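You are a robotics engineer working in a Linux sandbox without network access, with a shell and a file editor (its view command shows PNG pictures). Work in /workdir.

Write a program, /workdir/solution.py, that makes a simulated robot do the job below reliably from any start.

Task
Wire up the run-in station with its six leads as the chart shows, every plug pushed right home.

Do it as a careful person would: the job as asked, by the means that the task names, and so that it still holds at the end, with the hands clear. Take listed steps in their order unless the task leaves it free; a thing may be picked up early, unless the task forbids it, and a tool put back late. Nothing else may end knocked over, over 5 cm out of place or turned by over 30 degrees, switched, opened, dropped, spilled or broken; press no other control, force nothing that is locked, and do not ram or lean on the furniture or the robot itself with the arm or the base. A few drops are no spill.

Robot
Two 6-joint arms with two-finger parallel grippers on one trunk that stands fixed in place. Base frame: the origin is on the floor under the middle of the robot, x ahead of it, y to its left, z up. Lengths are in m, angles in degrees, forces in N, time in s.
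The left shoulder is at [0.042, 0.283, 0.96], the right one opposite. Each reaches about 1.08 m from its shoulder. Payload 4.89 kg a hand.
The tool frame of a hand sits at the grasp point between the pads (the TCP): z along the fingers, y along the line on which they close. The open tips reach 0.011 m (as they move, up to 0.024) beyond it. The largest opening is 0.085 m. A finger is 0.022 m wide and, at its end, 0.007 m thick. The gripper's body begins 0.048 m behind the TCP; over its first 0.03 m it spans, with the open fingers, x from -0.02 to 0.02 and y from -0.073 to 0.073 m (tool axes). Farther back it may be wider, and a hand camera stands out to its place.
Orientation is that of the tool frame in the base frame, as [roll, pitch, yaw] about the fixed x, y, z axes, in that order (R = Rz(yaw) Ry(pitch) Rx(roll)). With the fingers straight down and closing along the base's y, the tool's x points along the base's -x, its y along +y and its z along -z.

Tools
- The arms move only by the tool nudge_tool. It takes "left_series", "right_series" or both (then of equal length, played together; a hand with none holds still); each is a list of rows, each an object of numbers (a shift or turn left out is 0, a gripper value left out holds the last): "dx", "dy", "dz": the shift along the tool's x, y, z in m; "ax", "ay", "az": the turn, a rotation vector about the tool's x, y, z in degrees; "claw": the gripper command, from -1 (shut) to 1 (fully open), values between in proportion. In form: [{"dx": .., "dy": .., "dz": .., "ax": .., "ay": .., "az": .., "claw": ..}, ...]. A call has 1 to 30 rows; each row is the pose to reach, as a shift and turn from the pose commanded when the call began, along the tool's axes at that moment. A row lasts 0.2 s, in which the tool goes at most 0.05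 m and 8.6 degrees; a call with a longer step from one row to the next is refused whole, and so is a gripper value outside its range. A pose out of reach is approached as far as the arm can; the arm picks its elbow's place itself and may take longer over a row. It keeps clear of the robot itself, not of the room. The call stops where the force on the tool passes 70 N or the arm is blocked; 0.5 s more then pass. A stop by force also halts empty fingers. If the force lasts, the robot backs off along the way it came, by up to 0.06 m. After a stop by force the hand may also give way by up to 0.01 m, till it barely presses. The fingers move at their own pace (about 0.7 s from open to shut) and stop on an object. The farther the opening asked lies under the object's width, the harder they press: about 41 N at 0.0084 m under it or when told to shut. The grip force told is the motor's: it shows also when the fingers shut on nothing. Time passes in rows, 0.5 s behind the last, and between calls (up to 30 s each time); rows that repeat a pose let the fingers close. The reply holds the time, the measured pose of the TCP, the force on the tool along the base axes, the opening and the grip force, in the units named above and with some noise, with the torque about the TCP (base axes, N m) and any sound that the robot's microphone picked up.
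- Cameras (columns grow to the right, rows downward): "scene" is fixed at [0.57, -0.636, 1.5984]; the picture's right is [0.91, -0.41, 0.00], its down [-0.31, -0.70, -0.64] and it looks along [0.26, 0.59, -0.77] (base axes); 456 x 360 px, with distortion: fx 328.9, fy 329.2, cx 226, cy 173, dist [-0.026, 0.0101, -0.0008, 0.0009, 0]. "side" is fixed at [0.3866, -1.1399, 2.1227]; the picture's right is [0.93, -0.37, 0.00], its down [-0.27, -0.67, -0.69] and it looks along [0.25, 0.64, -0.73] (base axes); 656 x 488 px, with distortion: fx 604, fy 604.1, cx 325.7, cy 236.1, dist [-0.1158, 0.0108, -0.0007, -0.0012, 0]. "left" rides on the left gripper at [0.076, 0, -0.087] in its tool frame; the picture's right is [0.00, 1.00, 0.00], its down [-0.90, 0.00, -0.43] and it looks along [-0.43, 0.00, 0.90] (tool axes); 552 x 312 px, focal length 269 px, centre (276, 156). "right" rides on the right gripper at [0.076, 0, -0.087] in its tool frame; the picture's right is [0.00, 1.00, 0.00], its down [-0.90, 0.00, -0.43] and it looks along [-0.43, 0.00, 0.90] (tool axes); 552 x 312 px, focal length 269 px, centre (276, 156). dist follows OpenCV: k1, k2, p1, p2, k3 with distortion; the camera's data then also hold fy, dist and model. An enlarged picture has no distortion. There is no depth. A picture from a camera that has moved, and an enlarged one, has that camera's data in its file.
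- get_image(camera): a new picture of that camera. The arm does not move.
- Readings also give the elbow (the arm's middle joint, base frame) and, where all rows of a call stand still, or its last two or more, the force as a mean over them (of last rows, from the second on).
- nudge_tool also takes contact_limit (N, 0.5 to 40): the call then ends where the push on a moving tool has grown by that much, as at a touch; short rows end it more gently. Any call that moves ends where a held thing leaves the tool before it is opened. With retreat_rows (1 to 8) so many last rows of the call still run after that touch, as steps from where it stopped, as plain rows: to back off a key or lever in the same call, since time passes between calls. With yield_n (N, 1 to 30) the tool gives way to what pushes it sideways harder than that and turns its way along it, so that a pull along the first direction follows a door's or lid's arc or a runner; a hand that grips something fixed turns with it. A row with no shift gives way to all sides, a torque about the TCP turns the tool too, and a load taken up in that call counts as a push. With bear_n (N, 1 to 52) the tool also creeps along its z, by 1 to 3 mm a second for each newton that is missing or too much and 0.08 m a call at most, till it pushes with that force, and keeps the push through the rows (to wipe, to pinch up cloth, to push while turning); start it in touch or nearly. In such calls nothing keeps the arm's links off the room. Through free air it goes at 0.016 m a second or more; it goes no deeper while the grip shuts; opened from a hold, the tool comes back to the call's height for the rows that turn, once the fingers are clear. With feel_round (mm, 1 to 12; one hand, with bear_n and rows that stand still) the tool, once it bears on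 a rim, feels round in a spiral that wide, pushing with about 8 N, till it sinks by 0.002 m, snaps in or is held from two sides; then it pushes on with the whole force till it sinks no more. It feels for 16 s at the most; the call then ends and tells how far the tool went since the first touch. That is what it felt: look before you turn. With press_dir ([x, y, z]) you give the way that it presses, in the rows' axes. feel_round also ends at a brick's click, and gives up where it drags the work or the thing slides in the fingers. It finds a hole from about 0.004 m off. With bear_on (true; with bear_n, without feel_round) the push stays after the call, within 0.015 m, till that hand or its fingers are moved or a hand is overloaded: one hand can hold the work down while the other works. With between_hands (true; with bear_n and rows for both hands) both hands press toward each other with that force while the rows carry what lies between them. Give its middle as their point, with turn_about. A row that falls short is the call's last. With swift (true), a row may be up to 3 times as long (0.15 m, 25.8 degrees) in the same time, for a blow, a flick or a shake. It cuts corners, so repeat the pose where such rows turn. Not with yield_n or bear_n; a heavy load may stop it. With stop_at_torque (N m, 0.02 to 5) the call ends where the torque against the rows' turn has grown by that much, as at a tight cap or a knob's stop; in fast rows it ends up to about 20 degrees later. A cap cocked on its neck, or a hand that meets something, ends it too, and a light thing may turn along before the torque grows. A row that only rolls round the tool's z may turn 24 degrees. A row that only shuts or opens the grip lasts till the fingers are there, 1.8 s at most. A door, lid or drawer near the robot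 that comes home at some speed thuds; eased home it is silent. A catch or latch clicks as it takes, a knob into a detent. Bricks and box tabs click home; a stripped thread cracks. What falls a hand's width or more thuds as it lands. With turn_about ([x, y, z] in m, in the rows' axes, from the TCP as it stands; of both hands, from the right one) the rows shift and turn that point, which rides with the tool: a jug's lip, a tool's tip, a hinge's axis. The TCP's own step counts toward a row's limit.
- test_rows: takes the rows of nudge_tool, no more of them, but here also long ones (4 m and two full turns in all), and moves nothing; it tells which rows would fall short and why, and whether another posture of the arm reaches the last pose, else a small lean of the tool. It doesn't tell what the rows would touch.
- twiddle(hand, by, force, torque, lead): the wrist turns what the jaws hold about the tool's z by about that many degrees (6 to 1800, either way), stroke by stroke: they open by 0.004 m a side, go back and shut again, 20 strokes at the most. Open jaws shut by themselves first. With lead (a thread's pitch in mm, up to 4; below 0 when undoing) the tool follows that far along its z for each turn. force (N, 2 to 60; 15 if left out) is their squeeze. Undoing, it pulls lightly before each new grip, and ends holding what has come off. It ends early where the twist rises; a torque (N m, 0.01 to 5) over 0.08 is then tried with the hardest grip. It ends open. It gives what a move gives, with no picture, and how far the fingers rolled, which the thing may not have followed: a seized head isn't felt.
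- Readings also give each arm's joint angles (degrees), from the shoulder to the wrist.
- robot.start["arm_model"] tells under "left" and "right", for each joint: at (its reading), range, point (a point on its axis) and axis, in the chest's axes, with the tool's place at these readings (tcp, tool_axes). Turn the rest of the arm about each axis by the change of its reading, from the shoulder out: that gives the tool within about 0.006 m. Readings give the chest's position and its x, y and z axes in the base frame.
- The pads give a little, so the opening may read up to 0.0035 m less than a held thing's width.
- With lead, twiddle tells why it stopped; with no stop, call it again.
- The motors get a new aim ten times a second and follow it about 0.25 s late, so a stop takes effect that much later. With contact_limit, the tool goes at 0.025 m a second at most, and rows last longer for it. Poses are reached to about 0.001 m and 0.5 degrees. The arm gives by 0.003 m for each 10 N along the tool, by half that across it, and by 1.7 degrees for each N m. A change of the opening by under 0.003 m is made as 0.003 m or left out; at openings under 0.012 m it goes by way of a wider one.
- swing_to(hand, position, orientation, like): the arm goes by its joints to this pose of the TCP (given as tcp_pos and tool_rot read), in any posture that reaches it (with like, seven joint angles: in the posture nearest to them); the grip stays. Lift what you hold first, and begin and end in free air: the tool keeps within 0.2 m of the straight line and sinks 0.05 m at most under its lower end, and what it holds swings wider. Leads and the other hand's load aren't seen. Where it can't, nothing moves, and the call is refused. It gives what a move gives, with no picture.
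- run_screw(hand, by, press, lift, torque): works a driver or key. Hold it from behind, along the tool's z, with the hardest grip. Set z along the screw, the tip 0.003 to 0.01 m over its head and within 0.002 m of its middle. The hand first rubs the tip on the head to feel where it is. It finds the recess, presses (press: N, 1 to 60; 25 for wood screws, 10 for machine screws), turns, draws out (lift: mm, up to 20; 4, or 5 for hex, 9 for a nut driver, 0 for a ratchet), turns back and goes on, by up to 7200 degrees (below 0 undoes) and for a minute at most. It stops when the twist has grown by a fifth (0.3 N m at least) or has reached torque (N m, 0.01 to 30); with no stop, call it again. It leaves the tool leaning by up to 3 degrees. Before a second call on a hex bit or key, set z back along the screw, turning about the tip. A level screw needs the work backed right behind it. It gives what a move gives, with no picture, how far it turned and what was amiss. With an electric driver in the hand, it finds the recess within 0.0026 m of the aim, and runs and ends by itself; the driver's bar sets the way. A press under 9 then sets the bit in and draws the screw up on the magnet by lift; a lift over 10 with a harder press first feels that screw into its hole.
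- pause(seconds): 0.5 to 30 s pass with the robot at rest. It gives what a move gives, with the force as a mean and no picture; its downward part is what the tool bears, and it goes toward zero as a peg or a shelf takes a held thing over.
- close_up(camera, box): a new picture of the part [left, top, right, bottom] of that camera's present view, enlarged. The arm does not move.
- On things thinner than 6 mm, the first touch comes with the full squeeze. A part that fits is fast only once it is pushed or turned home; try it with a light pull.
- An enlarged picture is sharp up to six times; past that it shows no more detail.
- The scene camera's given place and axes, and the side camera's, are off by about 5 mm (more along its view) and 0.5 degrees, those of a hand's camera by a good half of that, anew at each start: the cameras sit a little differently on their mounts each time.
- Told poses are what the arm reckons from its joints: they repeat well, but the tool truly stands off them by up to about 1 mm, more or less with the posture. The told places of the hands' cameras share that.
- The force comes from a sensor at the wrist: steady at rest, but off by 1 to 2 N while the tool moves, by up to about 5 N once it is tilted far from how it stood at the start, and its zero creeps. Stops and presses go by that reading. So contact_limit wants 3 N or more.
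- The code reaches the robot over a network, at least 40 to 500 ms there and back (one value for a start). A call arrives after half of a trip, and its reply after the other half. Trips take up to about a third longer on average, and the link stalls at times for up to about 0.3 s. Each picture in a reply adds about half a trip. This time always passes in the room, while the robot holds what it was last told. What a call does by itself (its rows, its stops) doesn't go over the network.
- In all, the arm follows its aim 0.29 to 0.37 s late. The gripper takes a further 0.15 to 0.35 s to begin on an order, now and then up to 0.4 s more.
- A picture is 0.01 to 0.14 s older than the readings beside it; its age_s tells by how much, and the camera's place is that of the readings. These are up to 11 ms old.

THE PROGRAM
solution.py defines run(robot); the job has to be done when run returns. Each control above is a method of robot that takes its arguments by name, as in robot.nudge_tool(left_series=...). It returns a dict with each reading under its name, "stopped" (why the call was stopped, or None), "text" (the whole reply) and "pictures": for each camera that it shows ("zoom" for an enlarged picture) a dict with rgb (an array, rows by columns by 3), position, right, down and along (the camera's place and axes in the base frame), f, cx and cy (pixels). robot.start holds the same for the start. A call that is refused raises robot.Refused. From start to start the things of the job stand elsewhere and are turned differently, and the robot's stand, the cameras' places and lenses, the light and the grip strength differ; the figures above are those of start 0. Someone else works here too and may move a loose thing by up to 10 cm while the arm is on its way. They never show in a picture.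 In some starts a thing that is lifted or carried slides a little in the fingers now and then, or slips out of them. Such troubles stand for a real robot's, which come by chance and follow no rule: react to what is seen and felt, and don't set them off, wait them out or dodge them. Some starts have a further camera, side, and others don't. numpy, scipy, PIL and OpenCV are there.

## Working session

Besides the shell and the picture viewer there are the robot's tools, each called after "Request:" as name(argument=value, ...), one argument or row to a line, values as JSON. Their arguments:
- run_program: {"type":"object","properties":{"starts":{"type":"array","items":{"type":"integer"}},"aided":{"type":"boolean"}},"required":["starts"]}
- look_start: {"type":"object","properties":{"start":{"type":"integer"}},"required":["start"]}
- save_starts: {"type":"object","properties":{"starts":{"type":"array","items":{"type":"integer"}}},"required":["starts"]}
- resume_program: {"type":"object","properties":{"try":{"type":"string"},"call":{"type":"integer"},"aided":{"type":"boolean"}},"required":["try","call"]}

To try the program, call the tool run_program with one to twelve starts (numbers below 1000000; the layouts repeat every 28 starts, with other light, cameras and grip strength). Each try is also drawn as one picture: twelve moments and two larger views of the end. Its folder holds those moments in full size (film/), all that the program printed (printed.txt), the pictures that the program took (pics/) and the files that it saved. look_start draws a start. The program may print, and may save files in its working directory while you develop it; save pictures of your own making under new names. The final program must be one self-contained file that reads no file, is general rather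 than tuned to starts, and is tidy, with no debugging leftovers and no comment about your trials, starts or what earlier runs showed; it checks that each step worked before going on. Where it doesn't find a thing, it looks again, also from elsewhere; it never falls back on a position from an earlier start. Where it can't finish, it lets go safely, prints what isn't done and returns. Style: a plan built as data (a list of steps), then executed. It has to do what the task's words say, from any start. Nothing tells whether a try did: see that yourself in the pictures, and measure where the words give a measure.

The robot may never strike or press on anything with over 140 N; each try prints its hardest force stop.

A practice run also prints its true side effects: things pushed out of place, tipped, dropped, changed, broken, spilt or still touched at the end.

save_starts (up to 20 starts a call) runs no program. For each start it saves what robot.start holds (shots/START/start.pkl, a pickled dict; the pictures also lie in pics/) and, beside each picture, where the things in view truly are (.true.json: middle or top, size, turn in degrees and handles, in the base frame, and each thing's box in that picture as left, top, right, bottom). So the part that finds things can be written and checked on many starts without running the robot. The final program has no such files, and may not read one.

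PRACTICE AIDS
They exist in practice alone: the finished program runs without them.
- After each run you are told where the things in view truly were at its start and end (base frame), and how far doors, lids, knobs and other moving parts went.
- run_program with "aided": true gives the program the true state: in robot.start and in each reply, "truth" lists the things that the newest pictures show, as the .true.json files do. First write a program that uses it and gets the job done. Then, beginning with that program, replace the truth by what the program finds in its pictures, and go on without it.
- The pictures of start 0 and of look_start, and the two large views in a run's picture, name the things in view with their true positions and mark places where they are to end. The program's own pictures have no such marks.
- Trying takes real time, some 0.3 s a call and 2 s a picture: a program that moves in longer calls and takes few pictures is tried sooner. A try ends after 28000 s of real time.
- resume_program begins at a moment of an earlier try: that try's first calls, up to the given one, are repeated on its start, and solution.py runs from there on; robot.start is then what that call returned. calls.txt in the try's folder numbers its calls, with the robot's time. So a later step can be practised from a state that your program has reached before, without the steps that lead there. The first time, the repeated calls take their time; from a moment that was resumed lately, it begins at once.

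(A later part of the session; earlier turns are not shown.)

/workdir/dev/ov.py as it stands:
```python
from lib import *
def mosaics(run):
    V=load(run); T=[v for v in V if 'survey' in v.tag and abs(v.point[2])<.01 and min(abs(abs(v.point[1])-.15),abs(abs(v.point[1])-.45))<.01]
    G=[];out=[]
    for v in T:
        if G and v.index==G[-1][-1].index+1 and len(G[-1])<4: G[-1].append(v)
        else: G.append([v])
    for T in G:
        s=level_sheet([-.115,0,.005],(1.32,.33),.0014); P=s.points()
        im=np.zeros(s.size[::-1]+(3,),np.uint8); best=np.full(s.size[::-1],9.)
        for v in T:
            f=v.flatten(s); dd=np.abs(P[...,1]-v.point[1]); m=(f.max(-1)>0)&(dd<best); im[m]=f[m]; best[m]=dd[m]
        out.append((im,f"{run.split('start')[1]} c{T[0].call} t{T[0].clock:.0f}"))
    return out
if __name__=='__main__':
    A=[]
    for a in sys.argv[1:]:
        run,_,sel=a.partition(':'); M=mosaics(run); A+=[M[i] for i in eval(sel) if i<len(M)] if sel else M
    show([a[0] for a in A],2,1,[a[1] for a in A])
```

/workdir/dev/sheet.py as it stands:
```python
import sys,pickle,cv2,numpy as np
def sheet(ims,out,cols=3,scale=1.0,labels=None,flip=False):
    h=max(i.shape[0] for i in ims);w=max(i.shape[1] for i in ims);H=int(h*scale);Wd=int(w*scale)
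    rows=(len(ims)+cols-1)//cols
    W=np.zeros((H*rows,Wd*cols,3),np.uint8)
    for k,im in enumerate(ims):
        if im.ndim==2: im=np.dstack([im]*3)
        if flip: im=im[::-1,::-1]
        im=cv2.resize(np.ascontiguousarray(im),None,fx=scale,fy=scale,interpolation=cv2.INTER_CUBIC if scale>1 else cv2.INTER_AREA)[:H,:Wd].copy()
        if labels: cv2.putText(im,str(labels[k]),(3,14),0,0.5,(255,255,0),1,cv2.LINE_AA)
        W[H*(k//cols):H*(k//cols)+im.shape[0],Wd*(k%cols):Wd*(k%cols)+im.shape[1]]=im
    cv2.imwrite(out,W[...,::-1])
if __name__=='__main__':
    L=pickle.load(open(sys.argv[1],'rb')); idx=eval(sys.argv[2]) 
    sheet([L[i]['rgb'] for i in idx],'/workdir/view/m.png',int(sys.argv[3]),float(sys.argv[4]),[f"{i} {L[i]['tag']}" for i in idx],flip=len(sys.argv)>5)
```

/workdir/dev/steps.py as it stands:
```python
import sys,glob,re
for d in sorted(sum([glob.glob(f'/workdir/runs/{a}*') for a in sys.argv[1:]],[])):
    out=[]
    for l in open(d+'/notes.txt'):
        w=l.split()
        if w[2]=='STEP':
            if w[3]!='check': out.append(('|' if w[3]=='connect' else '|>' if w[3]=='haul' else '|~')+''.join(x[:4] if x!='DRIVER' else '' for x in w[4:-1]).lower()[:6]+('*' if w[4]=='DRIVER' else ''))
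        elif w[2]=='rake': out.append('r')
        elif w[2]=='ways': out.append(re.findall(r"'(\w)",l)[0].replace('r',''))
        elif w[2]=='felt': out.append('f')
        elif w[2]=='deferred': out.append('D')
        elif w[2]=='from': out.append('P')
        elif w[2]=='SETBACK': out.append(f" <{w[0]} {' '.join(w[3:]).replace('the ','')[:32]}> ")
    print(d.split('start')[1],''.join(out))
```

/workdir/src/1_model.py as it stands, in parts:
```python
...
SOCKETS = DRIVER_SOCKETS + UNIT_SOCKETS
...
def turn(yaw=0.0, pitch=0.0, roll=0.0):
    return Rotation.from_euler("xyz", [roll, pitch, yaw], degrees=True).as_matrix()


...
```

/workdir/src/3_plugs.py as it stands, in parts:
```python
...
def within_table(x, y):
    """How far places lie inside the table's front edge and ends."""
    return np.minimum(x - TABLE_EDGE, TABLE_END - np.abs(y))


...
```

Request:
run_program(
  starts=[145,146,152,155,158,160,161,162,163,164,166,167],
)

```text
start 145: the program ran to its end; ended at 1709 s after 849 calls; force stops 0; side effects: none; picture: runs/022_start145/film.png
truly, at the start (base frame, m): black station lead middle [0.672, 0.036, 0.743]; black lead plug middle [0.665, 0.301, 0.746], turned 2.0 degrees; black lead plug middle [0.685, -0.229, 0.746], turned -178.0 degrees; white station lead middle [0.699, 0.181, 0.743]; white lead plug middle [0.7, 0.447, 0.744], turned -3.0 degrees; white lead plug middle [0.721, -0.082, 0.745], turned -171.0 degrees; blue station lead middle [0.814, -0.161, 0.743]; blue lead plug middle [0.827, 0.104, 0.745], turned -2.0 degrees; blue lead plug middle [0.809, -0.427, 0.745], turned 179.0 degrees; red station lead middle [0.787, 0.069, 0.746]; red lead plug middle [0.765, 0.333, 0.745], turned 6.0 degrees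; red lead plug middle [0.822, -0.191, 0.747], turned -160.0 degrees; green station lead middle [0.803, -0.226, 0.758]; green lead plug middle [0.894, -0.017, 0.811], turned 124.0 degrees; green lead plug middle [0.788, -0.487, 0.745], turned 177.0 degrees; yellow station lead middle [0.71, -0.061, 0.743]
truly, at the end (base frame, m): black station lead middle [0.702, 0.238, 0.757]; black lead plug middle [0.824, 0.385, 0.774], turned -90.0 degrees; black lead plug middle [0.824, 0.095, 0.774], turned -90.0 degrees; white station lead middle [0.699, 0.187, 0.755]; white lead plug middle [0.824, 0.285, 0.774], turned -90.0 degrees; white lead plug middle [0.824, 0.057, 0.774], turned -90.0 degrees; blue station lead middle [0.692, -0.081, 0.755]; blue lead plug middle [0.824, 0.019, 0.774], turned -90.0 degrees; blue lead plug middle [0.824, -0.183, 0.774], turned -90.0 degrees; red station lead middle [0.713, 0.122, 0.754]; red lead plug middle [0.824, 0.183, 0.774], turned -90.0 degrees; red lead plug middle [0.824, -0.02, 0.775], turned -88.0 degrees; green station lead middle [0.704, -0.187, 0.757]; green lead plug middle [0.827, -0.057, 0.774], turned 90.0 degrees; green lead plug middle [0.827, -0.28, 0.774], turned 90.0 degrees; yellow station lead middle [0.701, -0.235, 0.755]
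All twelve plugs are home.
t 1709 snaps 12 {'rake': 2, 'move aside': 14, 'brushed': 2, 'from behind': 1, 'SETBACK': 2}

start 146: the program ran to its end; ended at 2171 s after 956 calls; force stops 0; side effects: none; picture: runs/022_start146/film.png
truly, at the start (base frame, m): black station lead middle [0.632, 0.268, 0.743]; black lead plug middle [0.64, 0.533, 0.746], turned -2.0 degrees; black lead plug middle [0.623, 0.003, 0.746], turned 178.0 degrees; white station lead middle [0.71, 0.128, 0.742]; white lead plug middle [0.654, 0.378, 0.744], turned -9.0 degrees; white lead plug middle [0.745, -0.127, 0.744], turned 173.0 degrees; blue station lead middle [0.784, -0.057, 0.743]; blue lead plug middle [0.824, 0.205, 0.746], turned -15.0 degrees; blue lead plug middle [0.761, -0.321, 0.745], turned 172.0 degrees; red station lead middle [0.81, 0.261, 0.743]; red lead plug middle [0.801, 0.526, 0.745], turned 2.0 degrees; red lead plug middle [0.819, -0.004, 0.745], turned -178.0 degrees; green station lead middle [0.785, -0.132, 0.747]; green lead plug middle [0.829, 0.13, 0.745], turned 0.0 degrees; green lead plug middle [0.73, -0.393, 0.745], turned 171.0 degrees; yellow station lead middle [0.683, 0.057, 0.744]
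truly, at the end (base frame, m): black station lead middle [0.706, 0.348, 0.753]; black lead plug middle [0.824, 0.485, 0.774], turned -89.0 degrees; black lead plug middle [0.823, 0.195, 0.774], turned -89.0 degrees; white station lead middle [0.703, 0.296, 0.757]; white lead plug middle [0.824, 0.385, 0.774], turned -90.0 degrees; white lead plug middle [0.824, 0.157, 0.774], turned -91.0 degrees; blue station lead middle [0.695, 0.009, 0.754]; blue lead plug middle [0.824, 0.12, 0.773], turned -92.0 degrees; blue lead plug middle [0.824, -0.083, 0.774], turned -90.0 degrees; red station lead middle [0.705, 0.176, 0.753]; red lead plug middle [0.824, 0.283, 0.774], turned -90.0 degrees; red lead plug middle [0.824, 0.081, 0.774], turned -90.0 degrees; green station lead middle [0.704, -0.092, 0.758]; green lead plug middle [0.827, 0.043, 0.774], turned -93.0 degrees; green lead plug middle [0.827, -0.18, 0.774], turned 89.0 degrees; yellow station lead middle [0.702, -0.134, 0.755]
All twelve plugs are home.
t 2170 snaps 12 {'rake': 1, 'move aside': 14, 'brushed': 4, 'deferred': 2, 'SETBACK': 4}

start 152: the program ran to its end; ended at 1276 s after 567 calls; force stops 0; side effects: none; picture: runs/022_start152/film.png
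truly, at the start (base frame, m): black station lead middle [0.627, 0.195, 0.743]; black lead plug middle [0.646, 0.459, 0.746], turned -4.0 degrees; black lead plug middle [0.609, -0.07, 0.746], turned 176.0 degrees; white station lead middle [0.69, 0.222, 0.742]; white lead plug middle [0.703, 0.487, 0.744], turned -2.0 degrees; white lead plug middle [0.685, -0.042, 0.744], turned -175.0 degrees; blue station lead middle [0.796, 0.031, 0.743]; blue lead plug middle [0.794, 0.297, 0.745], turned 0.0 degrees; blue lead plug middle [0.798, -0.234, 0.745], turned -180.0 degrees; red station lead middle [0.754, 0.168, 0.743]; red lead plug middle [0.765, 0.433, 0.745], turned -2.0 degrees; red lead plug middle [0.735, -0.097, 0.748], turned 177.0 degrees; green station lead middle [0.758, -0.158, 0.743]; green lead plug middle [0.72, 0.107, 0.745], turned 2.0 degrees; green lead plug middle [0.81, -0.421, 0.745], turned -169.0 degrees; yellow station lead middle [0.68, 0.059, 0.744]
truly, at the end (base frame, m): black station lead middle [0.702, 0.287, 0.756]; black lead plug middle [0.824, 0.435, 0.774], turned -90.0 degrees; black lead plug middle [0.824, 0.145, 0.774], turned -90.0 degrees; white station lead middle [0.698, 0.236, 0.755]; white lead plug middle [0.824, 0.335, 0.774], turned -90.0 degrees; white lead plug middle [0.824, 0.107, 0.774], turned -90.0 degrees; blue station lead middle [0.704, -0.057, 0.757]; blue lead plug middle [0.824, 0.069, 0.774], turned -91.0 degrees; blue lead plug middle [0.824, -0.133, 0.774], turned -90.0 degrees; red station lead middle [0.712, 0.174, 0.756]; red lead plug middle [0.824, 0.233, 0.774], turned -91.0 degrees; red lead plug middle [0.824, 0.031, 0.773], turned -90.0 degrees; green station lead middle [0.702,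 -0.149, 0.755]; green lead plug middle [0.827, -0.007, 0.774], turned -90.0 degrees; green lead plug middle [0.827, -0.23, 0.774], turned -90.0 degrees; yellow station lead middle [0.701, -0.18, 0.757]
All twelve plugs are home.
t 1276 snaps 12 {'rake': 1, 'move aside': 8}

start 155: the program ran to its end; ended at 2886 s after 1310 calls; force stops 0; side effects: run yellow lead a on the floor; run yellow lead b on the floor; picture: runs/022_start155/film.png
truly, at the start (base frame, m): black station lead middle [0.669, 0.173, 0.743]; black lead plug middle [0.661, 0.438, 0.746], turned 2.0 degrees; black lead plug middle [0.675, -0.091, 0.746], turned -178.0 degrees; white station lead middle [0.782, 0.04, 0.744]; white lead plug middle [0.84, 0.293, 0.744], turned 2.0 degrees; white lead plug middle [0.728, -0.215, 0.745], turned 167.0 degrees; blue station lead middle [0.858, -0.116, 0.743]; blue lead plug middle [0.869, 0.15, 0.745], turned -2.0 degrees; blue lead plug middle [0.847, -0.381, 0.745], turned 178.0 degrees; red station lead middle [0.821, 0.117, 0.744]; red lead plug middle [0.779, 0.379, 0.745], turned 7.0 degrees; red lead plug middle [0.83, -0.146, 0.745], turned 172.0 degrees; green station lead middle [0.752, -0.043, 0.743]; green lead plug middle [0.763, 0.225, 0.745], turned -2.0 degrees; green lead plug middle [0.748, -0.31, 0.745], turned 178.0 degrees; yellow station lead middle [0.795, -0.182, 0.743]
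truly, at the end (base frame, m): black station lead middle [0.753, 0.291, 0.755]; black lead plug middle [0.874, 0.435, 0.774], turned -90.0 degrees; black lead plug middle [0.874, 0.145, 0.774], turned -90.0 degrees; white station lead middle [0.751, 0.249, 0.756]; white lead plug middle [0.874, 0.335, 0.774], turned -90.0 degrees; white lead plug middle [0.874, 0.107, 0.773], turned -91.0 degrees; blue station lead middle [0.742, -0.031, 0.755]; blue lead plug middle [0.874, 0.069, 0.774], turned -90.0 degrees; blue lead plug middle [0.874, -0.133, 0.774], turned -90.0 degrees; red station lead middle [0.754, 0.154, 0.752]; red lead plug middle [0.874, 0.233, 0.774], turned -90.0 degrees; red lead plug middle [0.874, 0.031, 0.774], turned -90.0 degrees; green station lead middle [0.744, -0.126, 0.754]; green lead plug middle [0.877, -0.007, 0.774], turned -90.0 degrees; green lead plug middle [0.877, -0.23, 0.774], turned -90.0 degrees; yellow station lead middle [0.671, 0.364, 0.004]
Not done: the yellow lead is not home in DRIVER NET.
Not done: the yellow lead is not home in NETWORK.
t 2886 snaps 10 {'rake': 2, 'move aside': 21, 'brushed': 2, 'deferred': 1, 'SETBACK': 5}

start 158: the program ran to its end; ended at 1706 s after 805 calls; force stops 0; side effects: none; picture: runs/022_start158/film.png
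truly, at the start (base frame, m): black station lead middle [0.634, -0.008, 0.743]; black lead plug middle [0.648, 0.256, 0.746], turned -3.0 degrees; black lead plug middle [0.619, -0.272, 0.746], turned 177.0 degrees; white station lead middle [0.776, 0.095, 0.743]; white lead plug middle [0.738, 0.358, 0.744], turned 8.0 degrees; white lead plug middle [0.808, -0.168, 0.745], turned -176.0 degrees; blue station lead middle [0.802, -0.163, 0.743]; blue lead plug middle [0.805, 0.103, 0.745], turned 0.0 degrees; blue lead plug middle [0.802, -0.428, 0.745], turned 180.0 degrees; red station lead middle [0.823, 0.0, 0.743]; red lead plug middle [0.81, 0.266, 0.745], turned 2.0 degrees; red lead plug middle [0.826, -0.264, 0.745], turned 173.0 degrees; green station lead middle [0.717, -0.223, 0.743]; green lead plug middle [0.712, 0.045, 0.745], turned 1.0 degrees; green lead plug middle [0.72, -0.491, 0.745], turned -179.0 degrees; yellow station lead middle [0.635, -0.222, 0.743]
truly, at the end (base frame, m): black station lead middle [0.702, 0.139, 0.758]; black lead plug middle [0.824, 0.285, 0.774], turned -90.0 degrees; black lead plug middle [0.824, -0.005, 0.774], turned -90.0 degrees; white station lead middle [0.699, 0.092, 0.753]; white lead plug middle [0.824, 0.185, 0.774], turned -91.0 degrees; white lead plug middle [0.824, -0.043, 0.774], turned -90.0 degrees; blue station lead middle [0.705, -0.211, 0.755]; blue lead plug middle [0.824, -0.081, 0.774], turned -90.0 degrees; blue lead plug middle [0.824, -0.283, 0.774], turned -90.0 degrees; red station lead middle [0.693, -0.015, 0.752]; red lead plug middle [0.824, 0.083, 0.774], turned -90.0 degrees; red lead plug middle [0.824, -0.119, 0.773], turned -89.0 degrees; green station lead middle [0.702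, -0.297, 0.755]; green lead plug middle [0.827, -0.157, 0.774], turned -90.0 degrees; green lead plug middle [0.827, -0.38, 0.774], turned -90.0 degrees; yellow station lead middle [0.701, -0.33, 0.757]
All twelve plugs are home.
t 1706 snaps 12 {'rake': 3, 'move aside': 12, 'brushed': 2, 'SETBACK': 2}

start 160: the program ran to its end; ended at 1780 s after 811 calls; force stops 0; side effects: none; picture: runs/022_start160/film.png
truly, at the start (base frame, m): black station lead middle [0.725, 0.162, 0.744]; black lead plug middle [0.78, 0.42, 0.746], turned -10.0 degrees; black lead plug middle [0.68, -0.096, 0.746], turned -179.0 degrees; white station lead middle [0.786, 0.138, 0.742]; white lead plug middle [0.837, 0.399, 0.744], turned -11.0 degrees; white lead plug middle [0.734, -0.122, 0.744], turned 169.0 degrees; blue station lead middle [0.855, -0.072, 0.743]; blue lead plug middle [0.845, 0.193, 0.745], turned 2.0 degrees; blue lead plug middle [0.866, -0.338, 0.745], turned -178.0 degrees; red station lead middle [0.811, 0.011, 0.743]; red lead plug middle [0.832, 0.276, 0.745], turned -5.0 degrees; red lead plug middle [0.789, -0.254, 0.745], turned 175.0 degrees; green station lead middle [0.846, -0.259, 0.743]; green lead plug middle [0.846, 0.009, 0.745], turned -4.0 degrees; green lead plug middle [0.85, -0.527, 0.745], turned -180.0 degrees; yellow station lead middle [0.697, -0.136, 0.743]
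truly, at the end (base frame, m): black station lead middle [0.752, 0.186, 0.756]; black lead plug middle [0.874, 0.335, 0.774], turned -90.0 degrees; black lead plug middle [0.874, 0.045, 0.774], turned -90.0 degrees; white station lead middle [0.747, 0.136, 0.755]; white lead plug middle [0.874, 0.235, 0.774], turned -90.0 degrees; white lead plug middle [0.874, 0.007, 0.774], turned -90.0 degrees; blue station lead middle [0.767, -0.172, 0.758]; blue lead plug middle [0.874, -0.031, 0.774], turned -90.0 degrees; blue lead plug middle [0.874, -0.233, 0.774], turned -90.0 degrees; red station lead middle [0.754, 0.046, 0.754]; red lead plug middle [0.874, 0.133, 0.773], turned -91.0 degrees; red lead plug middle [0.874, -0.069, 0.774], turned -89.0 degrees; green station lead middle [0.764, -0.249, 0.757]; green lead plug middle [0.877, -0.107, 0.774], turned -90.0 degrees; green lead plug middle [0.877, -0.33, 0.774], turned -90.0 degrees; yellow station lead middle [0.751, -0.287, 0.755]
All twelve plugs are home.
t 1780 snaps 12 {'rake': 2, 'move aside': 14, 'felt': 1, 'brushed': 1, 'SETBACK': 1}

start 161: the program ran to its end; ended at 1636 s after 760 calls; force stops 0; side effects: none; picture: runs/022_start161/film.png
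truly, at the start (base frame, m): black station lead middle [0.617, 0.194, 0.743]; black lead plug middle [0.613, 0.459, 0.746], turned 1.0 degrees; black lead plug middle [0.621, -0.071, 0.746], turned -179.0 degrees; white station lead middle [0.805, 0.149, 0.742]; white lead plug middle [0.794, 0.414, 0.744], turned -1.0 degrees; white lead plug middle [0.81, -0.116, 0.744], turned -180.0 degrees; blue station lead middle [0.782, -0.031, 0.743]; blue lead plug middle [0.777, 0.233, 0.745], turned -3.0 degrees; blue lead plug middle [0.779, -0.295, 0.745], turned -179.0 degrees; red station lead middle [0.682, 0.12, 0.743]; red lead plug middle [0.735, 0.38, 0.745], turned -12.0 degrees; red lead plug middle [0.629, -0.14, 0.745], turned 168.0 degrees; green station lead middle [0.787, 0.042, 0.744]; green lead plug middle [0.831, 0.301, 0.745], turned 3.0 degrees; green lead plug middle [0.727, -0.216, 0.745], turned 171.0 degrees; yellow station lead middle [0.699, -0.113, 0.743]
truly, at the end (base frame, m): black station lead middle [0.702, 0.34, 0.757]; black lead plug middle [0.824, 0.485, 0.774], turned -91.0 degrees; black lead plug middle [0.824, 0.195, 0.774], turned -90.0 degrees; white station lead middle [0.7, 0.292, 0.752]; white lead plug middle [0.824, 0.385, 0.774], turned -90.0 degrees; white lead plug middle [0.824, 0.157, 0.774], turned -91.0 degrees; blue station lead middle [0.711, -0.018, 0.752]; blue lead plug middle [0.824, 0.119, 0.774], turned -90.0 degrees; blue lead plug middle [0.824, -0.083, 0.774], turned -89.0 degrees; red station lead middle [0.696, 0.178, 0.759]; red lead plug middle [0.824, 0.283, 0.774], turned -90.0 degrees; red lead plug middle [0.824, 0.08, 0.774], turned -88.0 degrees; green station lead middle [0.701, -0.097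, 0.755]; green lead plug middle [0.827, 0.043, 0.774], turned -90.0 degrees; green lead plug middle [0.827, -0.18, 0.774], turned -90.0 degrees; yellow station lead middle [0.701, -0.133, 0.757]
All twelve plugs are home.
t 1636 snaps 12 {'rake': 1, 'move aside': 13, 'brushed': 1, 'deferred': 1}

start 162: the program ran to its end; ended at 1775 s after 920 calls; force stops 0; side effects: none; picture: runs/022_start162/film.png
truly, at the start (base frame, m): black station lead middle [0.757, 0.177, 0.744]; black lead plug middle [0.718, 0.439, 0.746], turned 9.0 degrees; black lead plug middle [0.811, -0.081, 0.747], turned -164.0 degrees; white station lead middle [0.675, 0.013, 0.742]; white lead plug middle [0.66, 0.278, 0.744], turned 3.0 degrees; white lead plug middle [0.689, -0.252, 0.744], turned -177.0 degrees; blue station lead middle [0.819, -0.158, 0.743]; blue lead plug middle [0.819, 0.107, 0.745], turned 0.0 degrees; blue lead plug middle [0.818, -0.424, 0.745], turned 180.0 degrees; red station lead middle [0.779, 0.069, 0.743]; red lead plug middle [0.808, 0.331, 0.745], turned -6.0 degrees; red lead plug middle [0.748, -0.193, 0.745], turned 174.0 degrees; green station lead middle [0.709, -0.152, 0.743]; green lead plug middle [0.712, 0.116, 0.745], turned -1.0 degrees; green lead plug middle [0.706, -0.42, 0.745], turned 179.0 degrees; yellow station lead middle [0.779, -0.26, 0.743]
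truly, at the end (base frame, m): black station lead middle [0.702, 0.193, 0.759]; black lead plug middle [0.824, 0.335, 0.774], turned -90.0 degrees; black lead plug middle [0.824, 0.045, 0.774], turned -90.0 degrees; white station lead middle [0.697, 0.12, 0.76]; white lead plug middle [0.824, 0.235, 0.774], turned -90.0 degrees; white lead plug middle [0.824, 0.006, 0.774], turned -88.0 degrees; blue station lead middle [0.711, -0.167, 0.754]; blue lead plug middle [0.824, -0.031, 0.774], turned -91.0 degrees; blue lead plug middle [0.824, -0.233, 0.774], turned -90.0 degrees; red station lead middle [0.724, 0.084, 0.758]; red lead plug middle [0.824, 0.133, 0.774], turned -90.0 degrees; red lead plug middle [0.823, -0.07, 0.774], turned -88.0 degrees; green station lead middle [0.693, -0.217, 0.755]; green lead plug middle [0.827, -0.107, 0.774], turned -90.0 degrees; green lead plug middle [0.826, -0.33, 0.774], turned -90.0 degrees; yellow station lead middle [0.702, -0.293, 0.754]
All twelve plugs are home.
t 1775 snaps 12 {'rake': 4, 'move aside': 14, 'felt': 1, 'from behind': 1, 'deferred': 1, 'SETBACK': 1}

start 163: the program ran to its end; ended at 1933 s after 883 calls; force stops 0; side effects: none; picture: runs/022_start163/film.png
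truly, at the start (base frame, m): black station lead middle [0.644, 0.394, 0.743]; black lead plug middle [0.653, 0.658, 0.746], turned -2.0 degrees; black lead plug middle [0.634, 0.129, 0.746], turned 178.0 degrees; white station lead middle [0.731, 0.367, 0.742]; white lead plug middle [0.713, 0.632, 0.744], turned 4.0 degrees; white lead plug middle [0.748, 0.103, 0.744], turned -178.0 degrees; blue station lead middle [0.82, 0.192, 0.743]; blue lead plug middle [0.819, 0.457, 0.745], turned 0.0 degrees; blue lead plug middle [0.821, -0.074, 0.745], turned -180.0 degrees; red station lead middle [0.781, 0.398, 0.743]; red lead plug middle [0.753, 0.662, 0.745], turned 7.0 degrees; red lead plug middle [0.803, 0.133, 0.745], turned -178.0 degrees; green station lead middle [0.751, 0.287, 0.744]; green lead plug middle [0.779, 0.553, 0.746], turned -9.0 degrees; green lead plug middle [0.712, 0.023, 0.745], turned 173.0 degrees; yellow station lead middle [0.756, 0.079, 0.743]
truly, at the end (base frame, m): black station lead middle [0.702, 0.536, 0.756]; black lead plug middle [0.824, 0.685, 0.774], turned -90.0 degrees; black lead plug middle [0.824, 0.395, 0.774], turned -90.0 degrees; white station lead middle [0.699, 0.488, 0.756]; white lead plug middle [0.824, 0.585, 0.774], turned -90.0 degrees; white lead plug middle [0.824, 0.357, 0.774], turned -90.0 degrees; blue station lead middle [0.706, 0.184, 0.757]; blue lead plug middle [0.824, 0.319, 0.774], turned -90.0 degrees; blue lead plug middle [0.824, 0.117, 0.774], turned -90.0 degrees; red station lead middle [0.705, 0.404, 0.754]; red lead plug middle [0.824, 0.483, 0.774], turned -90.0 degrees; red lead plug middle [0.824, 0.281, 0.774], turned -90.0 degrees; green station lead middle [0.694, 0.133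, 0.756]; green lead plug middle [0.827, 0.243, 0.774], turned -90.0 degrees; green lead plug middle [0.827, 0.02, 0.774], turned -90.0 degrees; yellow station lead middle [0.702, 0.066, 0.754]
All twelve plugs are home.
t 1933 snaps 12 {'rake': 3, 'move aside': 19, 'SETBACK': 2}

start 164: the program ran to its end; ended at 1636 s after 724 calls; force stops 0; side effects: none; picture: runs/022_start164/film.png
truly, at the start (base frame, m): black station lead middle [0.628, 0.175, 0.743]; black lead plug middle [0.619, 0.44, 0.746], turned 2.0 degrees; black lead plug middle [0.636, -0.089, 0.746], turned -178.0 degrees; white station lead middle [0.731, 0.054, 0.742]; white lead plug middle [0.723, 0.317, 0.744], turned 4.0 degrees; white lead plug middle [0.739, -0.21, 0.744], turned -179.0 degrees; blue station lead middle [0.76, -0.156, 0.743]; blue lead plug middle [0.788, 0.108, 0.745], turned -6.0 degrees; blue lead plug middle [0.731, -0.419, 0.745], turned 175.0 degrees; red station lead middle [0.813, 0.078, 0.743]; red lead plug middle [0.8, 0.343, 0.745], turned 3.0 degrees; red lead plug middle [0.826, -0.187, 0.745], turned -177.0 degrees; green station lead middle [0.78, -0.132, 0.744]; green lead plug middle [0.701, 0.123, 0.745], turned 15.0 degrees; green lead plug middle [0.83, -0.394, 0.745], turned -169.0 degrees; yellow station lead middle [0.757, -0.037, 0.744]
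truly, at the end (base frame, m): black station lead middle [0.702, 0.237, 0.756]; black lead plug middle [0.824, 0.385, 0.774], turned -90.0 degrees; black lead plug middle [0.824, 0.095, 0.774], turned -90.0 degrees; white station lead middle [0.698, 0.187, 0.755]; white lead plug middle [0.824, 0.285, 0.774], turned -90.0 degrees; white lead plug middle [0.824, 0.057, 0.774], turned -90.0 degrees; blue station lead middle [0.694, -0.083, 0.759]; blue lead plug middle [0.824, 0.02, 0.774], turned -91.0 degrees; blue lead plug middle [0.824, -0.183, 0.774], turned -90.0 degrees; red station lead middle [0.707, 0.108, 0.752]; red lead plug middle [0.824, 0.183, 0.774], turned -90.0 degrees; red lead plug middle [0.824, -0.019, 0.774], turned -90.0 degrees; green station lead middle [0.697, -0.175, 0.759]; green lead plug middle [0.827, -0.057, 0.774], turned 90.0 degrees; green lead plug middle [0.827, -0.28, 0.774], turned 90.0 degrees; yellow station lead middle [0.702, -0.233, 0.754]
All twelve plugs are home.
t 1636 snaps 12 {'rake': 3, 'move aside': 10, 'brushed': 2, 'SETBACK': 2}

start 166: the program ran to its end; ended at 2238 s after 1061 calls; force stops 0; side effects: none; picture: runs/022_start166/film.png
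truly, at the start (base frame, m): black station lead middle [0.627, 0.18, 0.743]; black lead plug middle [0.633, 0.444, 0.746], turned -1.0 degrees; black lead plug middle [0.62, -0.085, 0.746], turned 179.0 degrees; white station lead middle [0.723, 0.098, 0.742]; white lead plug middle [0.736, 0.361, 0.744], turned 4.0 degrees; white lead plug middle [0.684, -0.164, 0.744], turned 170.0 degrees; blue station lead middle [0.777, -0.112, 0.743]; blue lead plug middle [0.811, 0.151, 0.746], turned -12.0 degrees; blue lead plug middle [0.757, -0.377, 0.745], turned 176.0 degrees; red station lead middle [0.798, 0.181, 0.743]; red lead plug middle [0.773, 0.446, 0.745], turned 5.0 degrees; red lead plug middle [0.827, -0.082, 0.748], turned -179.0 degrees; green station lead middle [0.804, -0.241, 0.743]; green lead plug middle [0.828, 0.026, 0.746], turned -8.0 degrees; green lead plug middle [0.792, -0.509, 0.745], turned 179.0 degrees; yellow station lead middle [0.652, -0.002, 0.743]
truly, at the end (base frame, m): black station lead middle [0.703, 0.239, 0.755]; black lead plug middle [0.824, 0.385, 0.774], turned -90.0 degrees; black lead plug middle [0.824, 0.095, 0.774], turned -90.0 degrees; white station lead middle [0.701, 0.193, 0.757]; white lead plug middle [0.824, 0.285, 0.774], turned -90.0 degrees; white lead plug middle [0.824, 0.057, 0.774], turned -92.0 degrees; blue station lead middle [0.692, -0.082, 0.754]; blue lead plug middle [0.824, 0.019, 0.774], turned -90.0 degrees; blue lead plug middle [0.824, -0.183, 0.774], turned -90.0 degrees; red station lead middle [0.709, 0.113, 0.753]; red lead plug middle [0.824, 0.183, 0.774], turned -90.0 degrees; red lead plug middle [0.824, -0.019, 0.774], turned -90.0 degrees; green station lead middle [0.7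, -0.193, 0.754]; green lead plug middle [0.827, -0.057, 0.774], turned -90.0 degrees; green lead plug middle [0.827, -0.28, 0.774], turned -90.0 degrees; yellow station lead middle [0.701, -0.234, 0.757]
All twelve plugs are home.
t 2238 snaps 12 {'rake': 3, 'move aside': 10, 'felt': 1, 'brushed': 2, 'deferred': 1, 'SETBACK': 6}

start 167: the program ran to its end; ended at 1970 s after 981 calls; force stops 0; side effects: none; picture: runs/022_start167/film.png
truly, at the start (base frame, m): black station lead middle [0.733, 0.269, 0.743]; black lead plug middle [0.77, 0.531, 0.746], turned -9.0 degrees; black lead plug middle [0.685, 0.009, 0.746], turned 169.0 degrees; white station lead middle [0.772, 0.211, 0.743]; white lead plug middle [0.828, 0.469, 0.744], turned -10.0 degrees; white lead plug middle [0.735, -0.05, 0.752], turned 178.0 degrees; blue station lead middle [0.826, -0.076, 0.743]; blue lead plug middle [0.846, 0.189, 0.745], turned -5.0 degrees; blue lead plug middle [0.805, -0.341, 0.745], turned 175.0 degrees; red station lead middle [0.775, 0.099, 0.744]; red lead plug middle [0.822, 0.358, 0.747], turned -4.0 degrees; red lead plug middle [0.706, -0.157, 0.745], turned 168.0 degrees; green station lead middle [0.772, 0.017, 0.744]; green lead plug middle [0.75, 0.284, 0.745], turned 3.0 degrees; green lead plug middle [0.781, -0.251, 0.745], turned -178.0 degrees; yellow station lead middle [0.728, -0.079, 0.743]
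truly, at the end (base frame, m): black station lead middle [0.752, 0.29, 0.757]; black lead plug middle [0.874, 0.435, 0.774], turned -91.0 degrees; black lead plug middle [0.874, 0.145, 0.774], turned -90.0 degrees; white station lead middle [0.751, 0.249, 0.753]; white lead plug middle [0.874, 0.335, 0.774], turned -90.0 degrees; white lead plug middle [0.874, 0.107, 0.774], turned -91.0 degrees; blue station lead middle [0.742, -0.033, 0.756]; blue lead plug middle [0.874, 0.069, 0.774], turned -90.0 degrees; blue lead plug middle [0.874, -0.133, 0.774], turned -90.0 degrees; red station lead middle [0.744, 0.141, 0.754]; red lead plug middle [0.874, 0.233, 0.774], turned -90.0 degrees; red lead plug middle [0.874, 0.031, 0.773], turned -89.0 degrees; green station lead middle [0.752, -0.146, 0.753]; green lead plug middle [0.877, -0.007, 0.774], turned -90.0 degrees; green lead plug middle [0.877, -0.23, 0.774], turned -90.0 degrees; yellow station lead middle [0.751, -0.179, 0.756]
All twelve plugs are home.
t 1970 snaps 12 {'rake': 1, 'move aside': 18, 'brushed': 4, 'deferred': 1, 'SETBACK': 4}
```

```bash
cd /workdir/dev; python steps.py 022; python ov.py 022_start155:"range(12)"
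```

```text
145 |~lamp*b|>netwb|>lampb <134 fingers did not shut on lead alo> |>lampb|>dockbb|>poweunb|>readb|>dockab|~out1*rr|powe*b|scan*b|out2*b|~out1*b <451 something lies under fingers> |~out1*c|>netwb|>lampb|net*b|lamp*|out1*|dockb|lamp|netw|docka|read|poweunP
146 |>netwb|>lampb|>dockbb|>poweunb|>readb|>dockab|~out1*r|~lamp*|~out2*|powe*|scan*D|out2*D|~out1*b <323 fingers did not shut on lead alo> |scan*c|out2*b|>netwb|>lampb|>dockbb|net*b <545 something lies under fingers> |lamp*|out1*b|net*b <647 yellow lead could not be carried> |dockb|lamp|netw|docka|read|poweun|net*c <864 something lies under fingers> |net*b
152 |>netwb|>dockbrb|>lampb|>poweunb|>readb|>dockab|net*|lamp*|powe*|scan*|out2*|out1*b|dockbb|lamp|netw|docka|read|poweun
155 |>netwb|>lampb|>dockbb|>poweunb|>dockab|>read <145 white plug is no longer where it> |>readb <171 something lies under fingers> |>readb|~out1*rr|powe*|scan*D|out2*b|~out1*b|scan*b|~net*b|net*bb <526 fingers did not shut on lead alo> |net*bbcc <635 yellow plug stays entangled> |net*b <687 yellow plug is no longer where i> |>lampb|lamp*b|out1*b|dockb|lamp|dockab|read|poweunb
158 |>netwb|>lampb|>dockbrb|>poweunb|>readb|>dockarb|~out2*rc|net*|lamp*|powe*|scan*b <338 something lies under fingers> |out2*b|scan*b|>dockbb|out1*b <532 something lies under fingers> |out1*b|dockb|lamp|netw|docka|read|poweunb
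160 |>netwb|>lampb|>dockbrrb|>poweunb|>dockab|>readb|~lamp*b|powe*bb|scan*|out2*f|~out1*b <401 something lies under fingers> |~out1*c|>netwb|net*|lamp*|out1*|dockbb|lamp|netw|dockab|read|poweunb
161 |>lampb|>netwb|>dockbb|>poweunb|>dockab|>readrb|~lamp*b|powe*|scan*|out2*D|out2*cb|>lampb|>netwb|net*|lamp*|out1*b|dockb|lamp|netw|dockab|read|poweun
162 |>lampb|>netwb|>dockbrrb|>readb|>poweunb|>dockarb|~out1*r|powe*b|scan*|out2*D|~net*b|out2*|~out1*b <449 blue lead could not be carried a> |~out1*b|>netwb|net*b|lamp*b|out1*f|dockb|lampP|dockab|read|poweun|netw
163 |>lampb|>netwb|>dockbrrb|>poweunb|>readb|>dockab|~out1*rc|powe*|scan*bb <296 white lead could not be carried > |>lampb|>netwb|>dockbb|>read <376 white plug is no longer where it> |net*b|lamp*b|out1*b|>readb|>dockab|out2*|scan*|dockbb|lamp|netw|docka|read|poweunb
164 |>dockbb|>netwb|>lamprb|>poweunb|>readb|>dockarb|~out2*r|net*b <236 something lies under fingers> |powe*|scan*|net*b|lamp*|out1*b|out2*b <441 something lies under fingers> |~out2*b|out2*c|dockb|lamp|netw|docka|read|poweun
166 |>netwb|>dockbb|>lamp|>poweunb|>readb|>dockab|~out1*b <191 something lies under fingers> |~out2*b <234 fingers did not shut on lead alo> |~out2*b <277 fingers did not shut on lead alo> |~out2*b <320 fingers did not shut on lead alo> |~out1*r|~lamp*|net*|powe*|scan*f|out2*D|~out1*b <526 fingers did not shut on lead alo> |~lamp*r|out2*b <614 something lies under fingers> |out2*rb|>dockbb|>lampb|lamp*|out1*|dockbb|lamp|netw|docka|read|poweunb
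167 |>netwb|>lampb|>dockbb|>poweunb|>dockab|>read <155 white plug is no longer where it> |powe*b <195 fingers did not shut on lead alo> |scan*D|out2*bb|powe*b <288 fingers did not shut on lead alo> |~out1*rb|scan*b <376 something lies under fingers> |powe*b|scan*cc|>netwb|>lampb|net*b|lamp*|out1*|dockb|lamp|netw|dockab|readbb|poweunb
```

View /workdir/view/m.png

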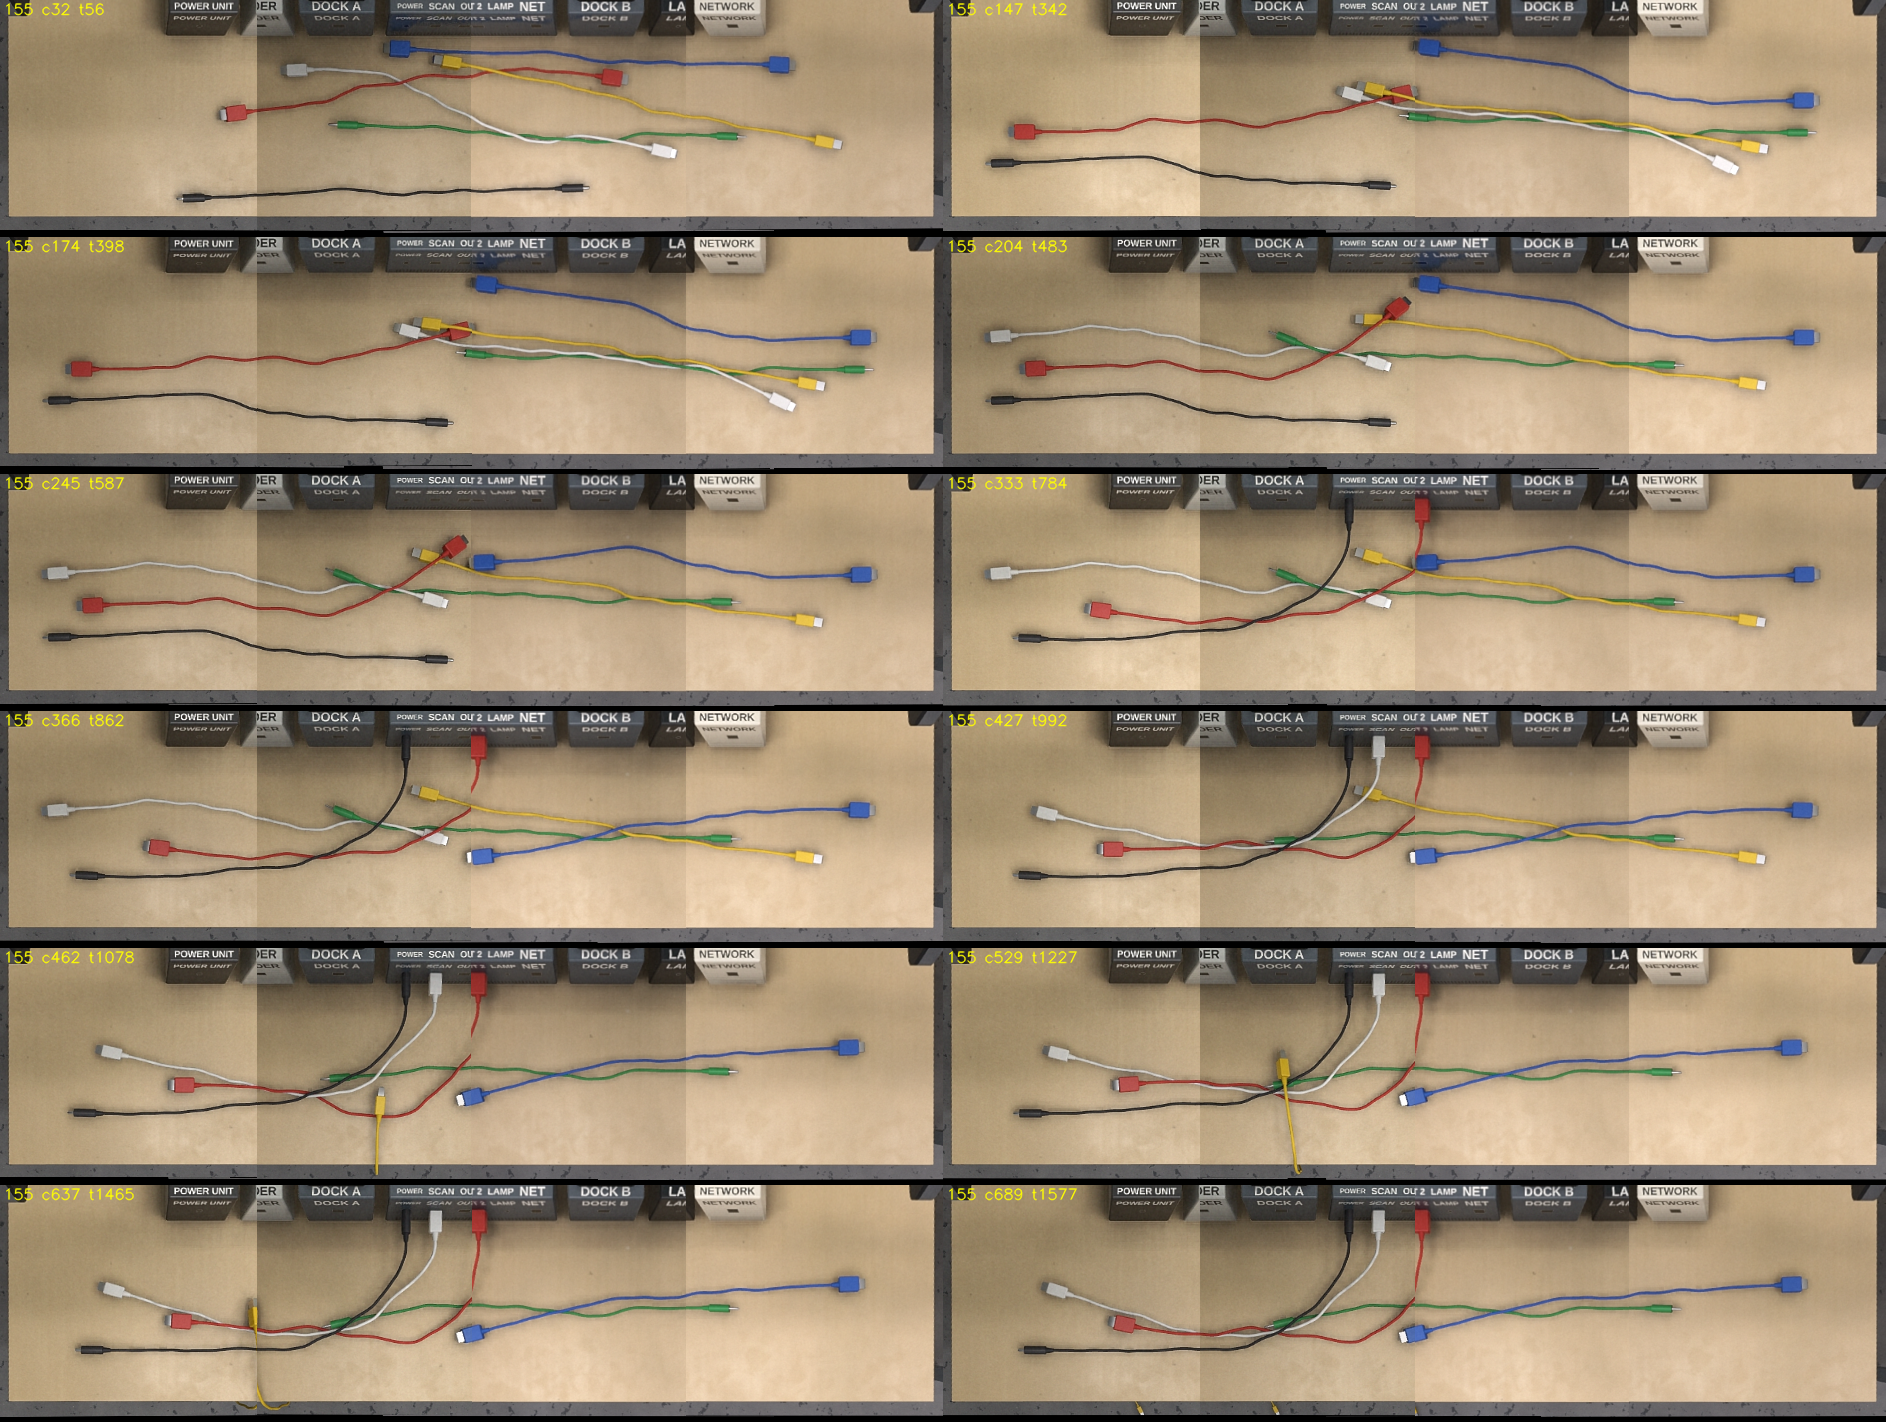

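```bash
cd /workdir/runs; awk '$1>=425 && $1<=690' 022_start155/notes.txt | grep -vE "survey (black|white|blue|red|green)|hover" | cut -c1-150; grep -E "^(44[0-9]|45[0-5]) " 022_start155/moves.txt | cut -c1-140
```

```text
434 v116 survey yellow [[-66, 60, 6, 75], [-154, -466, 6, -97]]
434 v116 STEP draw_out DRIVER NET 1006.3
439 v118 examined yellow [-67.2  59.1   6.4] [74.5  2.1  1.1] True 0.21
441 v119 ways [(7, 'body'), (12, 'body'), (28, 'cable'), (42, 'cable'), (46, 'cable')]
446 v120 touch -0.8 9.0
448 v120 closed 14.7 29.7
448 v120 move aside yellow [-67.4  60.    6.5] [-190.  100.    6.] 76.0 (0,)
460 v122 examined yellow [-171.   127.1    7.3] [-5.5  2.8 88.7] True 0.2
487 v134 survey yellow [[-170, 128, 6, -7]]
487 v134 STEP connect DRIVER NET 1125.3
492 v136 examined yellow [-171.2  127.7    8.6] [-5.1  1.2 88.7] True 0.12
492 v136 crowding 144.0 6.75 1.2
495 v137 ways [(17, 'body'), (22, 'body'), (26, 'body'), (27, 'body'), (33, 'body')]
501 v138 touch 0.4 11.8
503 v138 closed 12.9 30.1
503 v138 move aside yellow [-171.5  127.5    8.2] [-85.  177.5   6. ] 0.0 [-55  55]
515 v140 examined yellow [-119.6  181.7   11.5] [  7.7  12.2 -58.9] True 0.15
515 v140 crowding 128.25 38.25 2.4
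517 v141 ways [(32, 'body'), (36, 'body'), (37, 'body'), (42, 'body'), (64, 'cable')]
522 v142 touch -0.7 16.2
524 v142 closed 18.5 29.6
526 v142 SETBACK the fingers did not shut on the lead alone
554 v154 survey yellow [[-118, 184, 6, 7]]
554 v154 STEP connect DRIVER NET 1274.6
559 v156 examined yellow [-120.2  182.6   11.7] [  7.5  13.2 -63.5] True 0.17
559 v156 crowding 105.75 33.75 2.8
561 v157 ways [(57, 'body'), (66, 'cable'), (70, 'cable'), (72, 'body'), (74, 'cable')]
566 v158 touch -0.6 16.2
568 v158 closed 13.3 29.9
568 v158 move aside yellow [-120.5  182.6   11.7] [-95.  202.6   6. ] 7.0 (0,)
579 v160 examined yellow [-127.6  201.5   10.4] [ 4.1  7.9 90.7] True 0.14
579 v160 crowding 126.0 22.5 3.1
581 v161 ways [(62, 'body'), (67, 'body'), (67, 'body'), (72, 'body'), (78, 'cable')]
586 v162 touch -0.6 12.9
588 v162 closed 12.9 29.8
588 v162 move aside yellow [-128.2  201.1   10.2] [-95.  241.1   6. ] 4.0 [-55  55]
601 v165 examined yellow [-152.1  218.2   13.1] [-1.8  5.9 93.3] True 0.16
601 v165 crowding 202.5 4.5 5.6
603 v166 ways [(74, 'cable'), (78, 'cable'), (82, 'cable'), (88, 'body'), (88, 'body')]
607 v166 touch -0.5 2.0
609 v166 closed 2.4 30.6
609 v166 move aside yellow [-152.1  218.2   13.1] [-100.   268.2    6. ] 0.0 (0,)
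620 v168 examined yellow [-177.   268.    12.6] [ -0.1   4.9 -66.7] True 0.13
620 v168 crowding 36.0 0.0 3.6
622 v169 ways [(79, 'cable'), (80, 'cable'), (82, 'body'), (82, 'body'), (86, 'body')]
626 v169 touch -0.4 2.0
628 v169 closed 2.4 30.2
628 v169 move aside yellow [-177.   268.    12.6] [-95. 298.   6.] 0.0 (0,)
635 v169 SETBACK the yellow plug stays entangled
662 v181 survey yellow [[-135, 307, 6, 0]]
662 v181 STEP connect DRIVER NET 1515.0
667 v183 examined yellow [-136.3  304.5   12.3] [  2.2  11.8 103.5] True 0.13
667 v183 crowding 146.25 27.0 4.1
669 v184 ways [(77, 'body'), (82, 'body'), (84, 'body'), (87, 'body'), (99, 'body')]
674 v185 touch -0.7 18.3
676 v185 closed 12.9 29.7
676 v185 move aside yellow [-138.5  303.7   14.5] [-95.  343.7   6. ] 2.0 [ 55 -55]
687 v187 examined yellow [-94.4 343.8   3. ] [ 2.7 -7.  13.1] False 1.0
687 v187 SETBACK the yellow plug is no longer where it was
440 1022.1 l travel<look [-116.7   57.9  329.1] [0.1 7.9 0.2] F [ 0.2 -0.2 -0.5] g 85.1 0.1
442 1025.9 l travel<hover [-70.1  49.2 103.6] [74.3  0.   0.1] F [ 0.8  0.1 -0.4] g 19.9 0.0
443 1027.9 l hover<set_free [-70.3  49.3  54.5] [74.3  0.   0.1] F [-0.3  0.2  0.4] g 19.9 0.0
445 1030.0 l touch_down<come_down [-69.9  50.4  43.2] [75.3  0.  -0. ] F [-0.1 -0.8  0.3] g 19.9 0.1
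446 1033.4 l touch_down<come_down [-70.1  49.8  23.2] [75.6  0.1 -0.2] F [ 0.5 -0.3  1. ] g 19.9 0.1 stopped in row 13 (left hand): the forc
447 1034.8 l shut<set_free [-70.1  49.7  23.6] [75.6  0.1 -0.3] F [ 0.5 -0.3  0.9] g 19.9 0.0
448 1036.9 l set_gap<shut [-70.1  49.6  23.7] [75.6  0.1 -0.3] F [ 1.  -0.4  0.4] g 14.7 29.7
449 1041.5 l carry<carry_to [-69.9  50.2  99.4] [75.6  0.1 -0.3] F [-0.1 -0.1 -1. ] g 14.7 30.4
450 1047.8 l carry<carry_to [-192.3   89.5   99.1] [75.7 -0.2  0. ] F [ 0.6  0.4 -0.6] g 14.7 29.3
451 1051.4 l touch_down<lay_down [-192.3   89.8   38.2] [75.7 -0.2  0. ] F [-0.  -0.1  0.6] g 14.7 29.6
452 1054.5 l touch_down<lay_down [-192.4   89.9   23.8] [75.6 -0.2  0. ] F [ 0.6 -0.   0.6] g 14.7 29.4 stopped in row 11 (left hand): the f
453 1055.8 l lay_down<move_aside [-192.4   89.8   24.8] [75.6 -0.2  0. ] F [ 0.8 -0.2  0.2] g 14.7 29.6
454 1058.0 l set_gap<let_go [-192.3   89.8   24.8] [75.6 -0.2  0. ] F [ 0.8 -0.2  0.4] g 19.9 0.0
455 1060.1 l let_go<lay_down [-192.6   89.9  104.5] [75.7 -0.2  0. ] F [ 0.3 -0.2 -1.5] g 19.9 0.4
```

```bash
cd /workdir/dev; cat > t23.py <<'E'
from lib import *
import re
for d in sorted(sum([glob.glob(f'/workdir/runs/{a}*') for a in sys.argv[1:]],[])):
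    plugged=Counter(); last=None
    for l in open(d+'/notes.txt'):
        w=l.split()
        if w[2]=='STEP': last=w
        if w[2]=='seated':
            name=' '.join(last[4:-1]); plugged[[s.lead for s in SOCKETS if s.name==name][0]]+=1
        if w[2]=='survey':
            P=eval(l.split(w[3],1)[1])
            if len(P)+plugged[w[3]]<2:
                t=[(p,int(1e3*within_table(*(np.array(p[:2])*1e-3-.53*turn(p[3])[:2,0])))) for p in P]
                if not ('155' in d and int(w[0])>700): print(d[-3:],w[0],w[3],plugged[w[3]],t)
E
python t23.py 020 021 022; grep -h "move aside" ../runs/02[012]*/notes.txt | python -c "
import sys,re,numpy as np
R=np.array([[float(x) for x in re.findall(r'-?\d+\.?\d*',l.split('aside')[1])[:7]] for l in sys.stdin])
R=R[np.abs(np.abs(R[:,6])-90)>.01]
t=R[:,3]-190*np.cos(np.radians(R[:,6])); print(len(R),np.sort(t).round()[:40], np.percentile(R[:,3],[10,50,90]))"
```

```text
117 367 yellow 0 [([-179, -437, 6, -90], 75)]
117 414 yellow 0 [([-180, -604, 6, -82], 1)]
117 461 yellow 0 [([-173, -439, 6, -90], 81)]
117 516 yellow 0 [([-173, -439, 6, -90], 81)]
117 672 yellow 0 [([-173, -439, 6, -90], 81)]
123 273 yellow 0 [([-179, -605, 6, -82], 2)]
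123 349 yellow 0 [([-180, -606, 6, -82], 1)]
123 409 yellow 0 [([-179, -607, 6, -82], 2)]
146 680 yellow 0 [([-181, -571, 6, -90], 73)]
155 487 yellow 0 [([-170, 128, 6, -7], -441)]
155 554 yellow 0 [([-118, 184, 6, 7], -389)]
155 662 yellow 0 [([-135, 307, 6, 0], -410)]
161 395 green 0 [([-156, -424, 5, -97], 163)]
163 553 red 0 [([-89, 439, 6, 90], 165)]
177 [-292. -291. -290. -285. -285. -285. -284. -281. -275. -274. -270. -270.
 -270. -270. -264. -259. -250. -246. -244. -243. -243. -242. -242. -241.
 -236. -230. -230. -227. -225. -225. -224. -222. -222. -214. -213. -210.
 -207. -207. -206. -202.] [-195. -130.  -80.]
```

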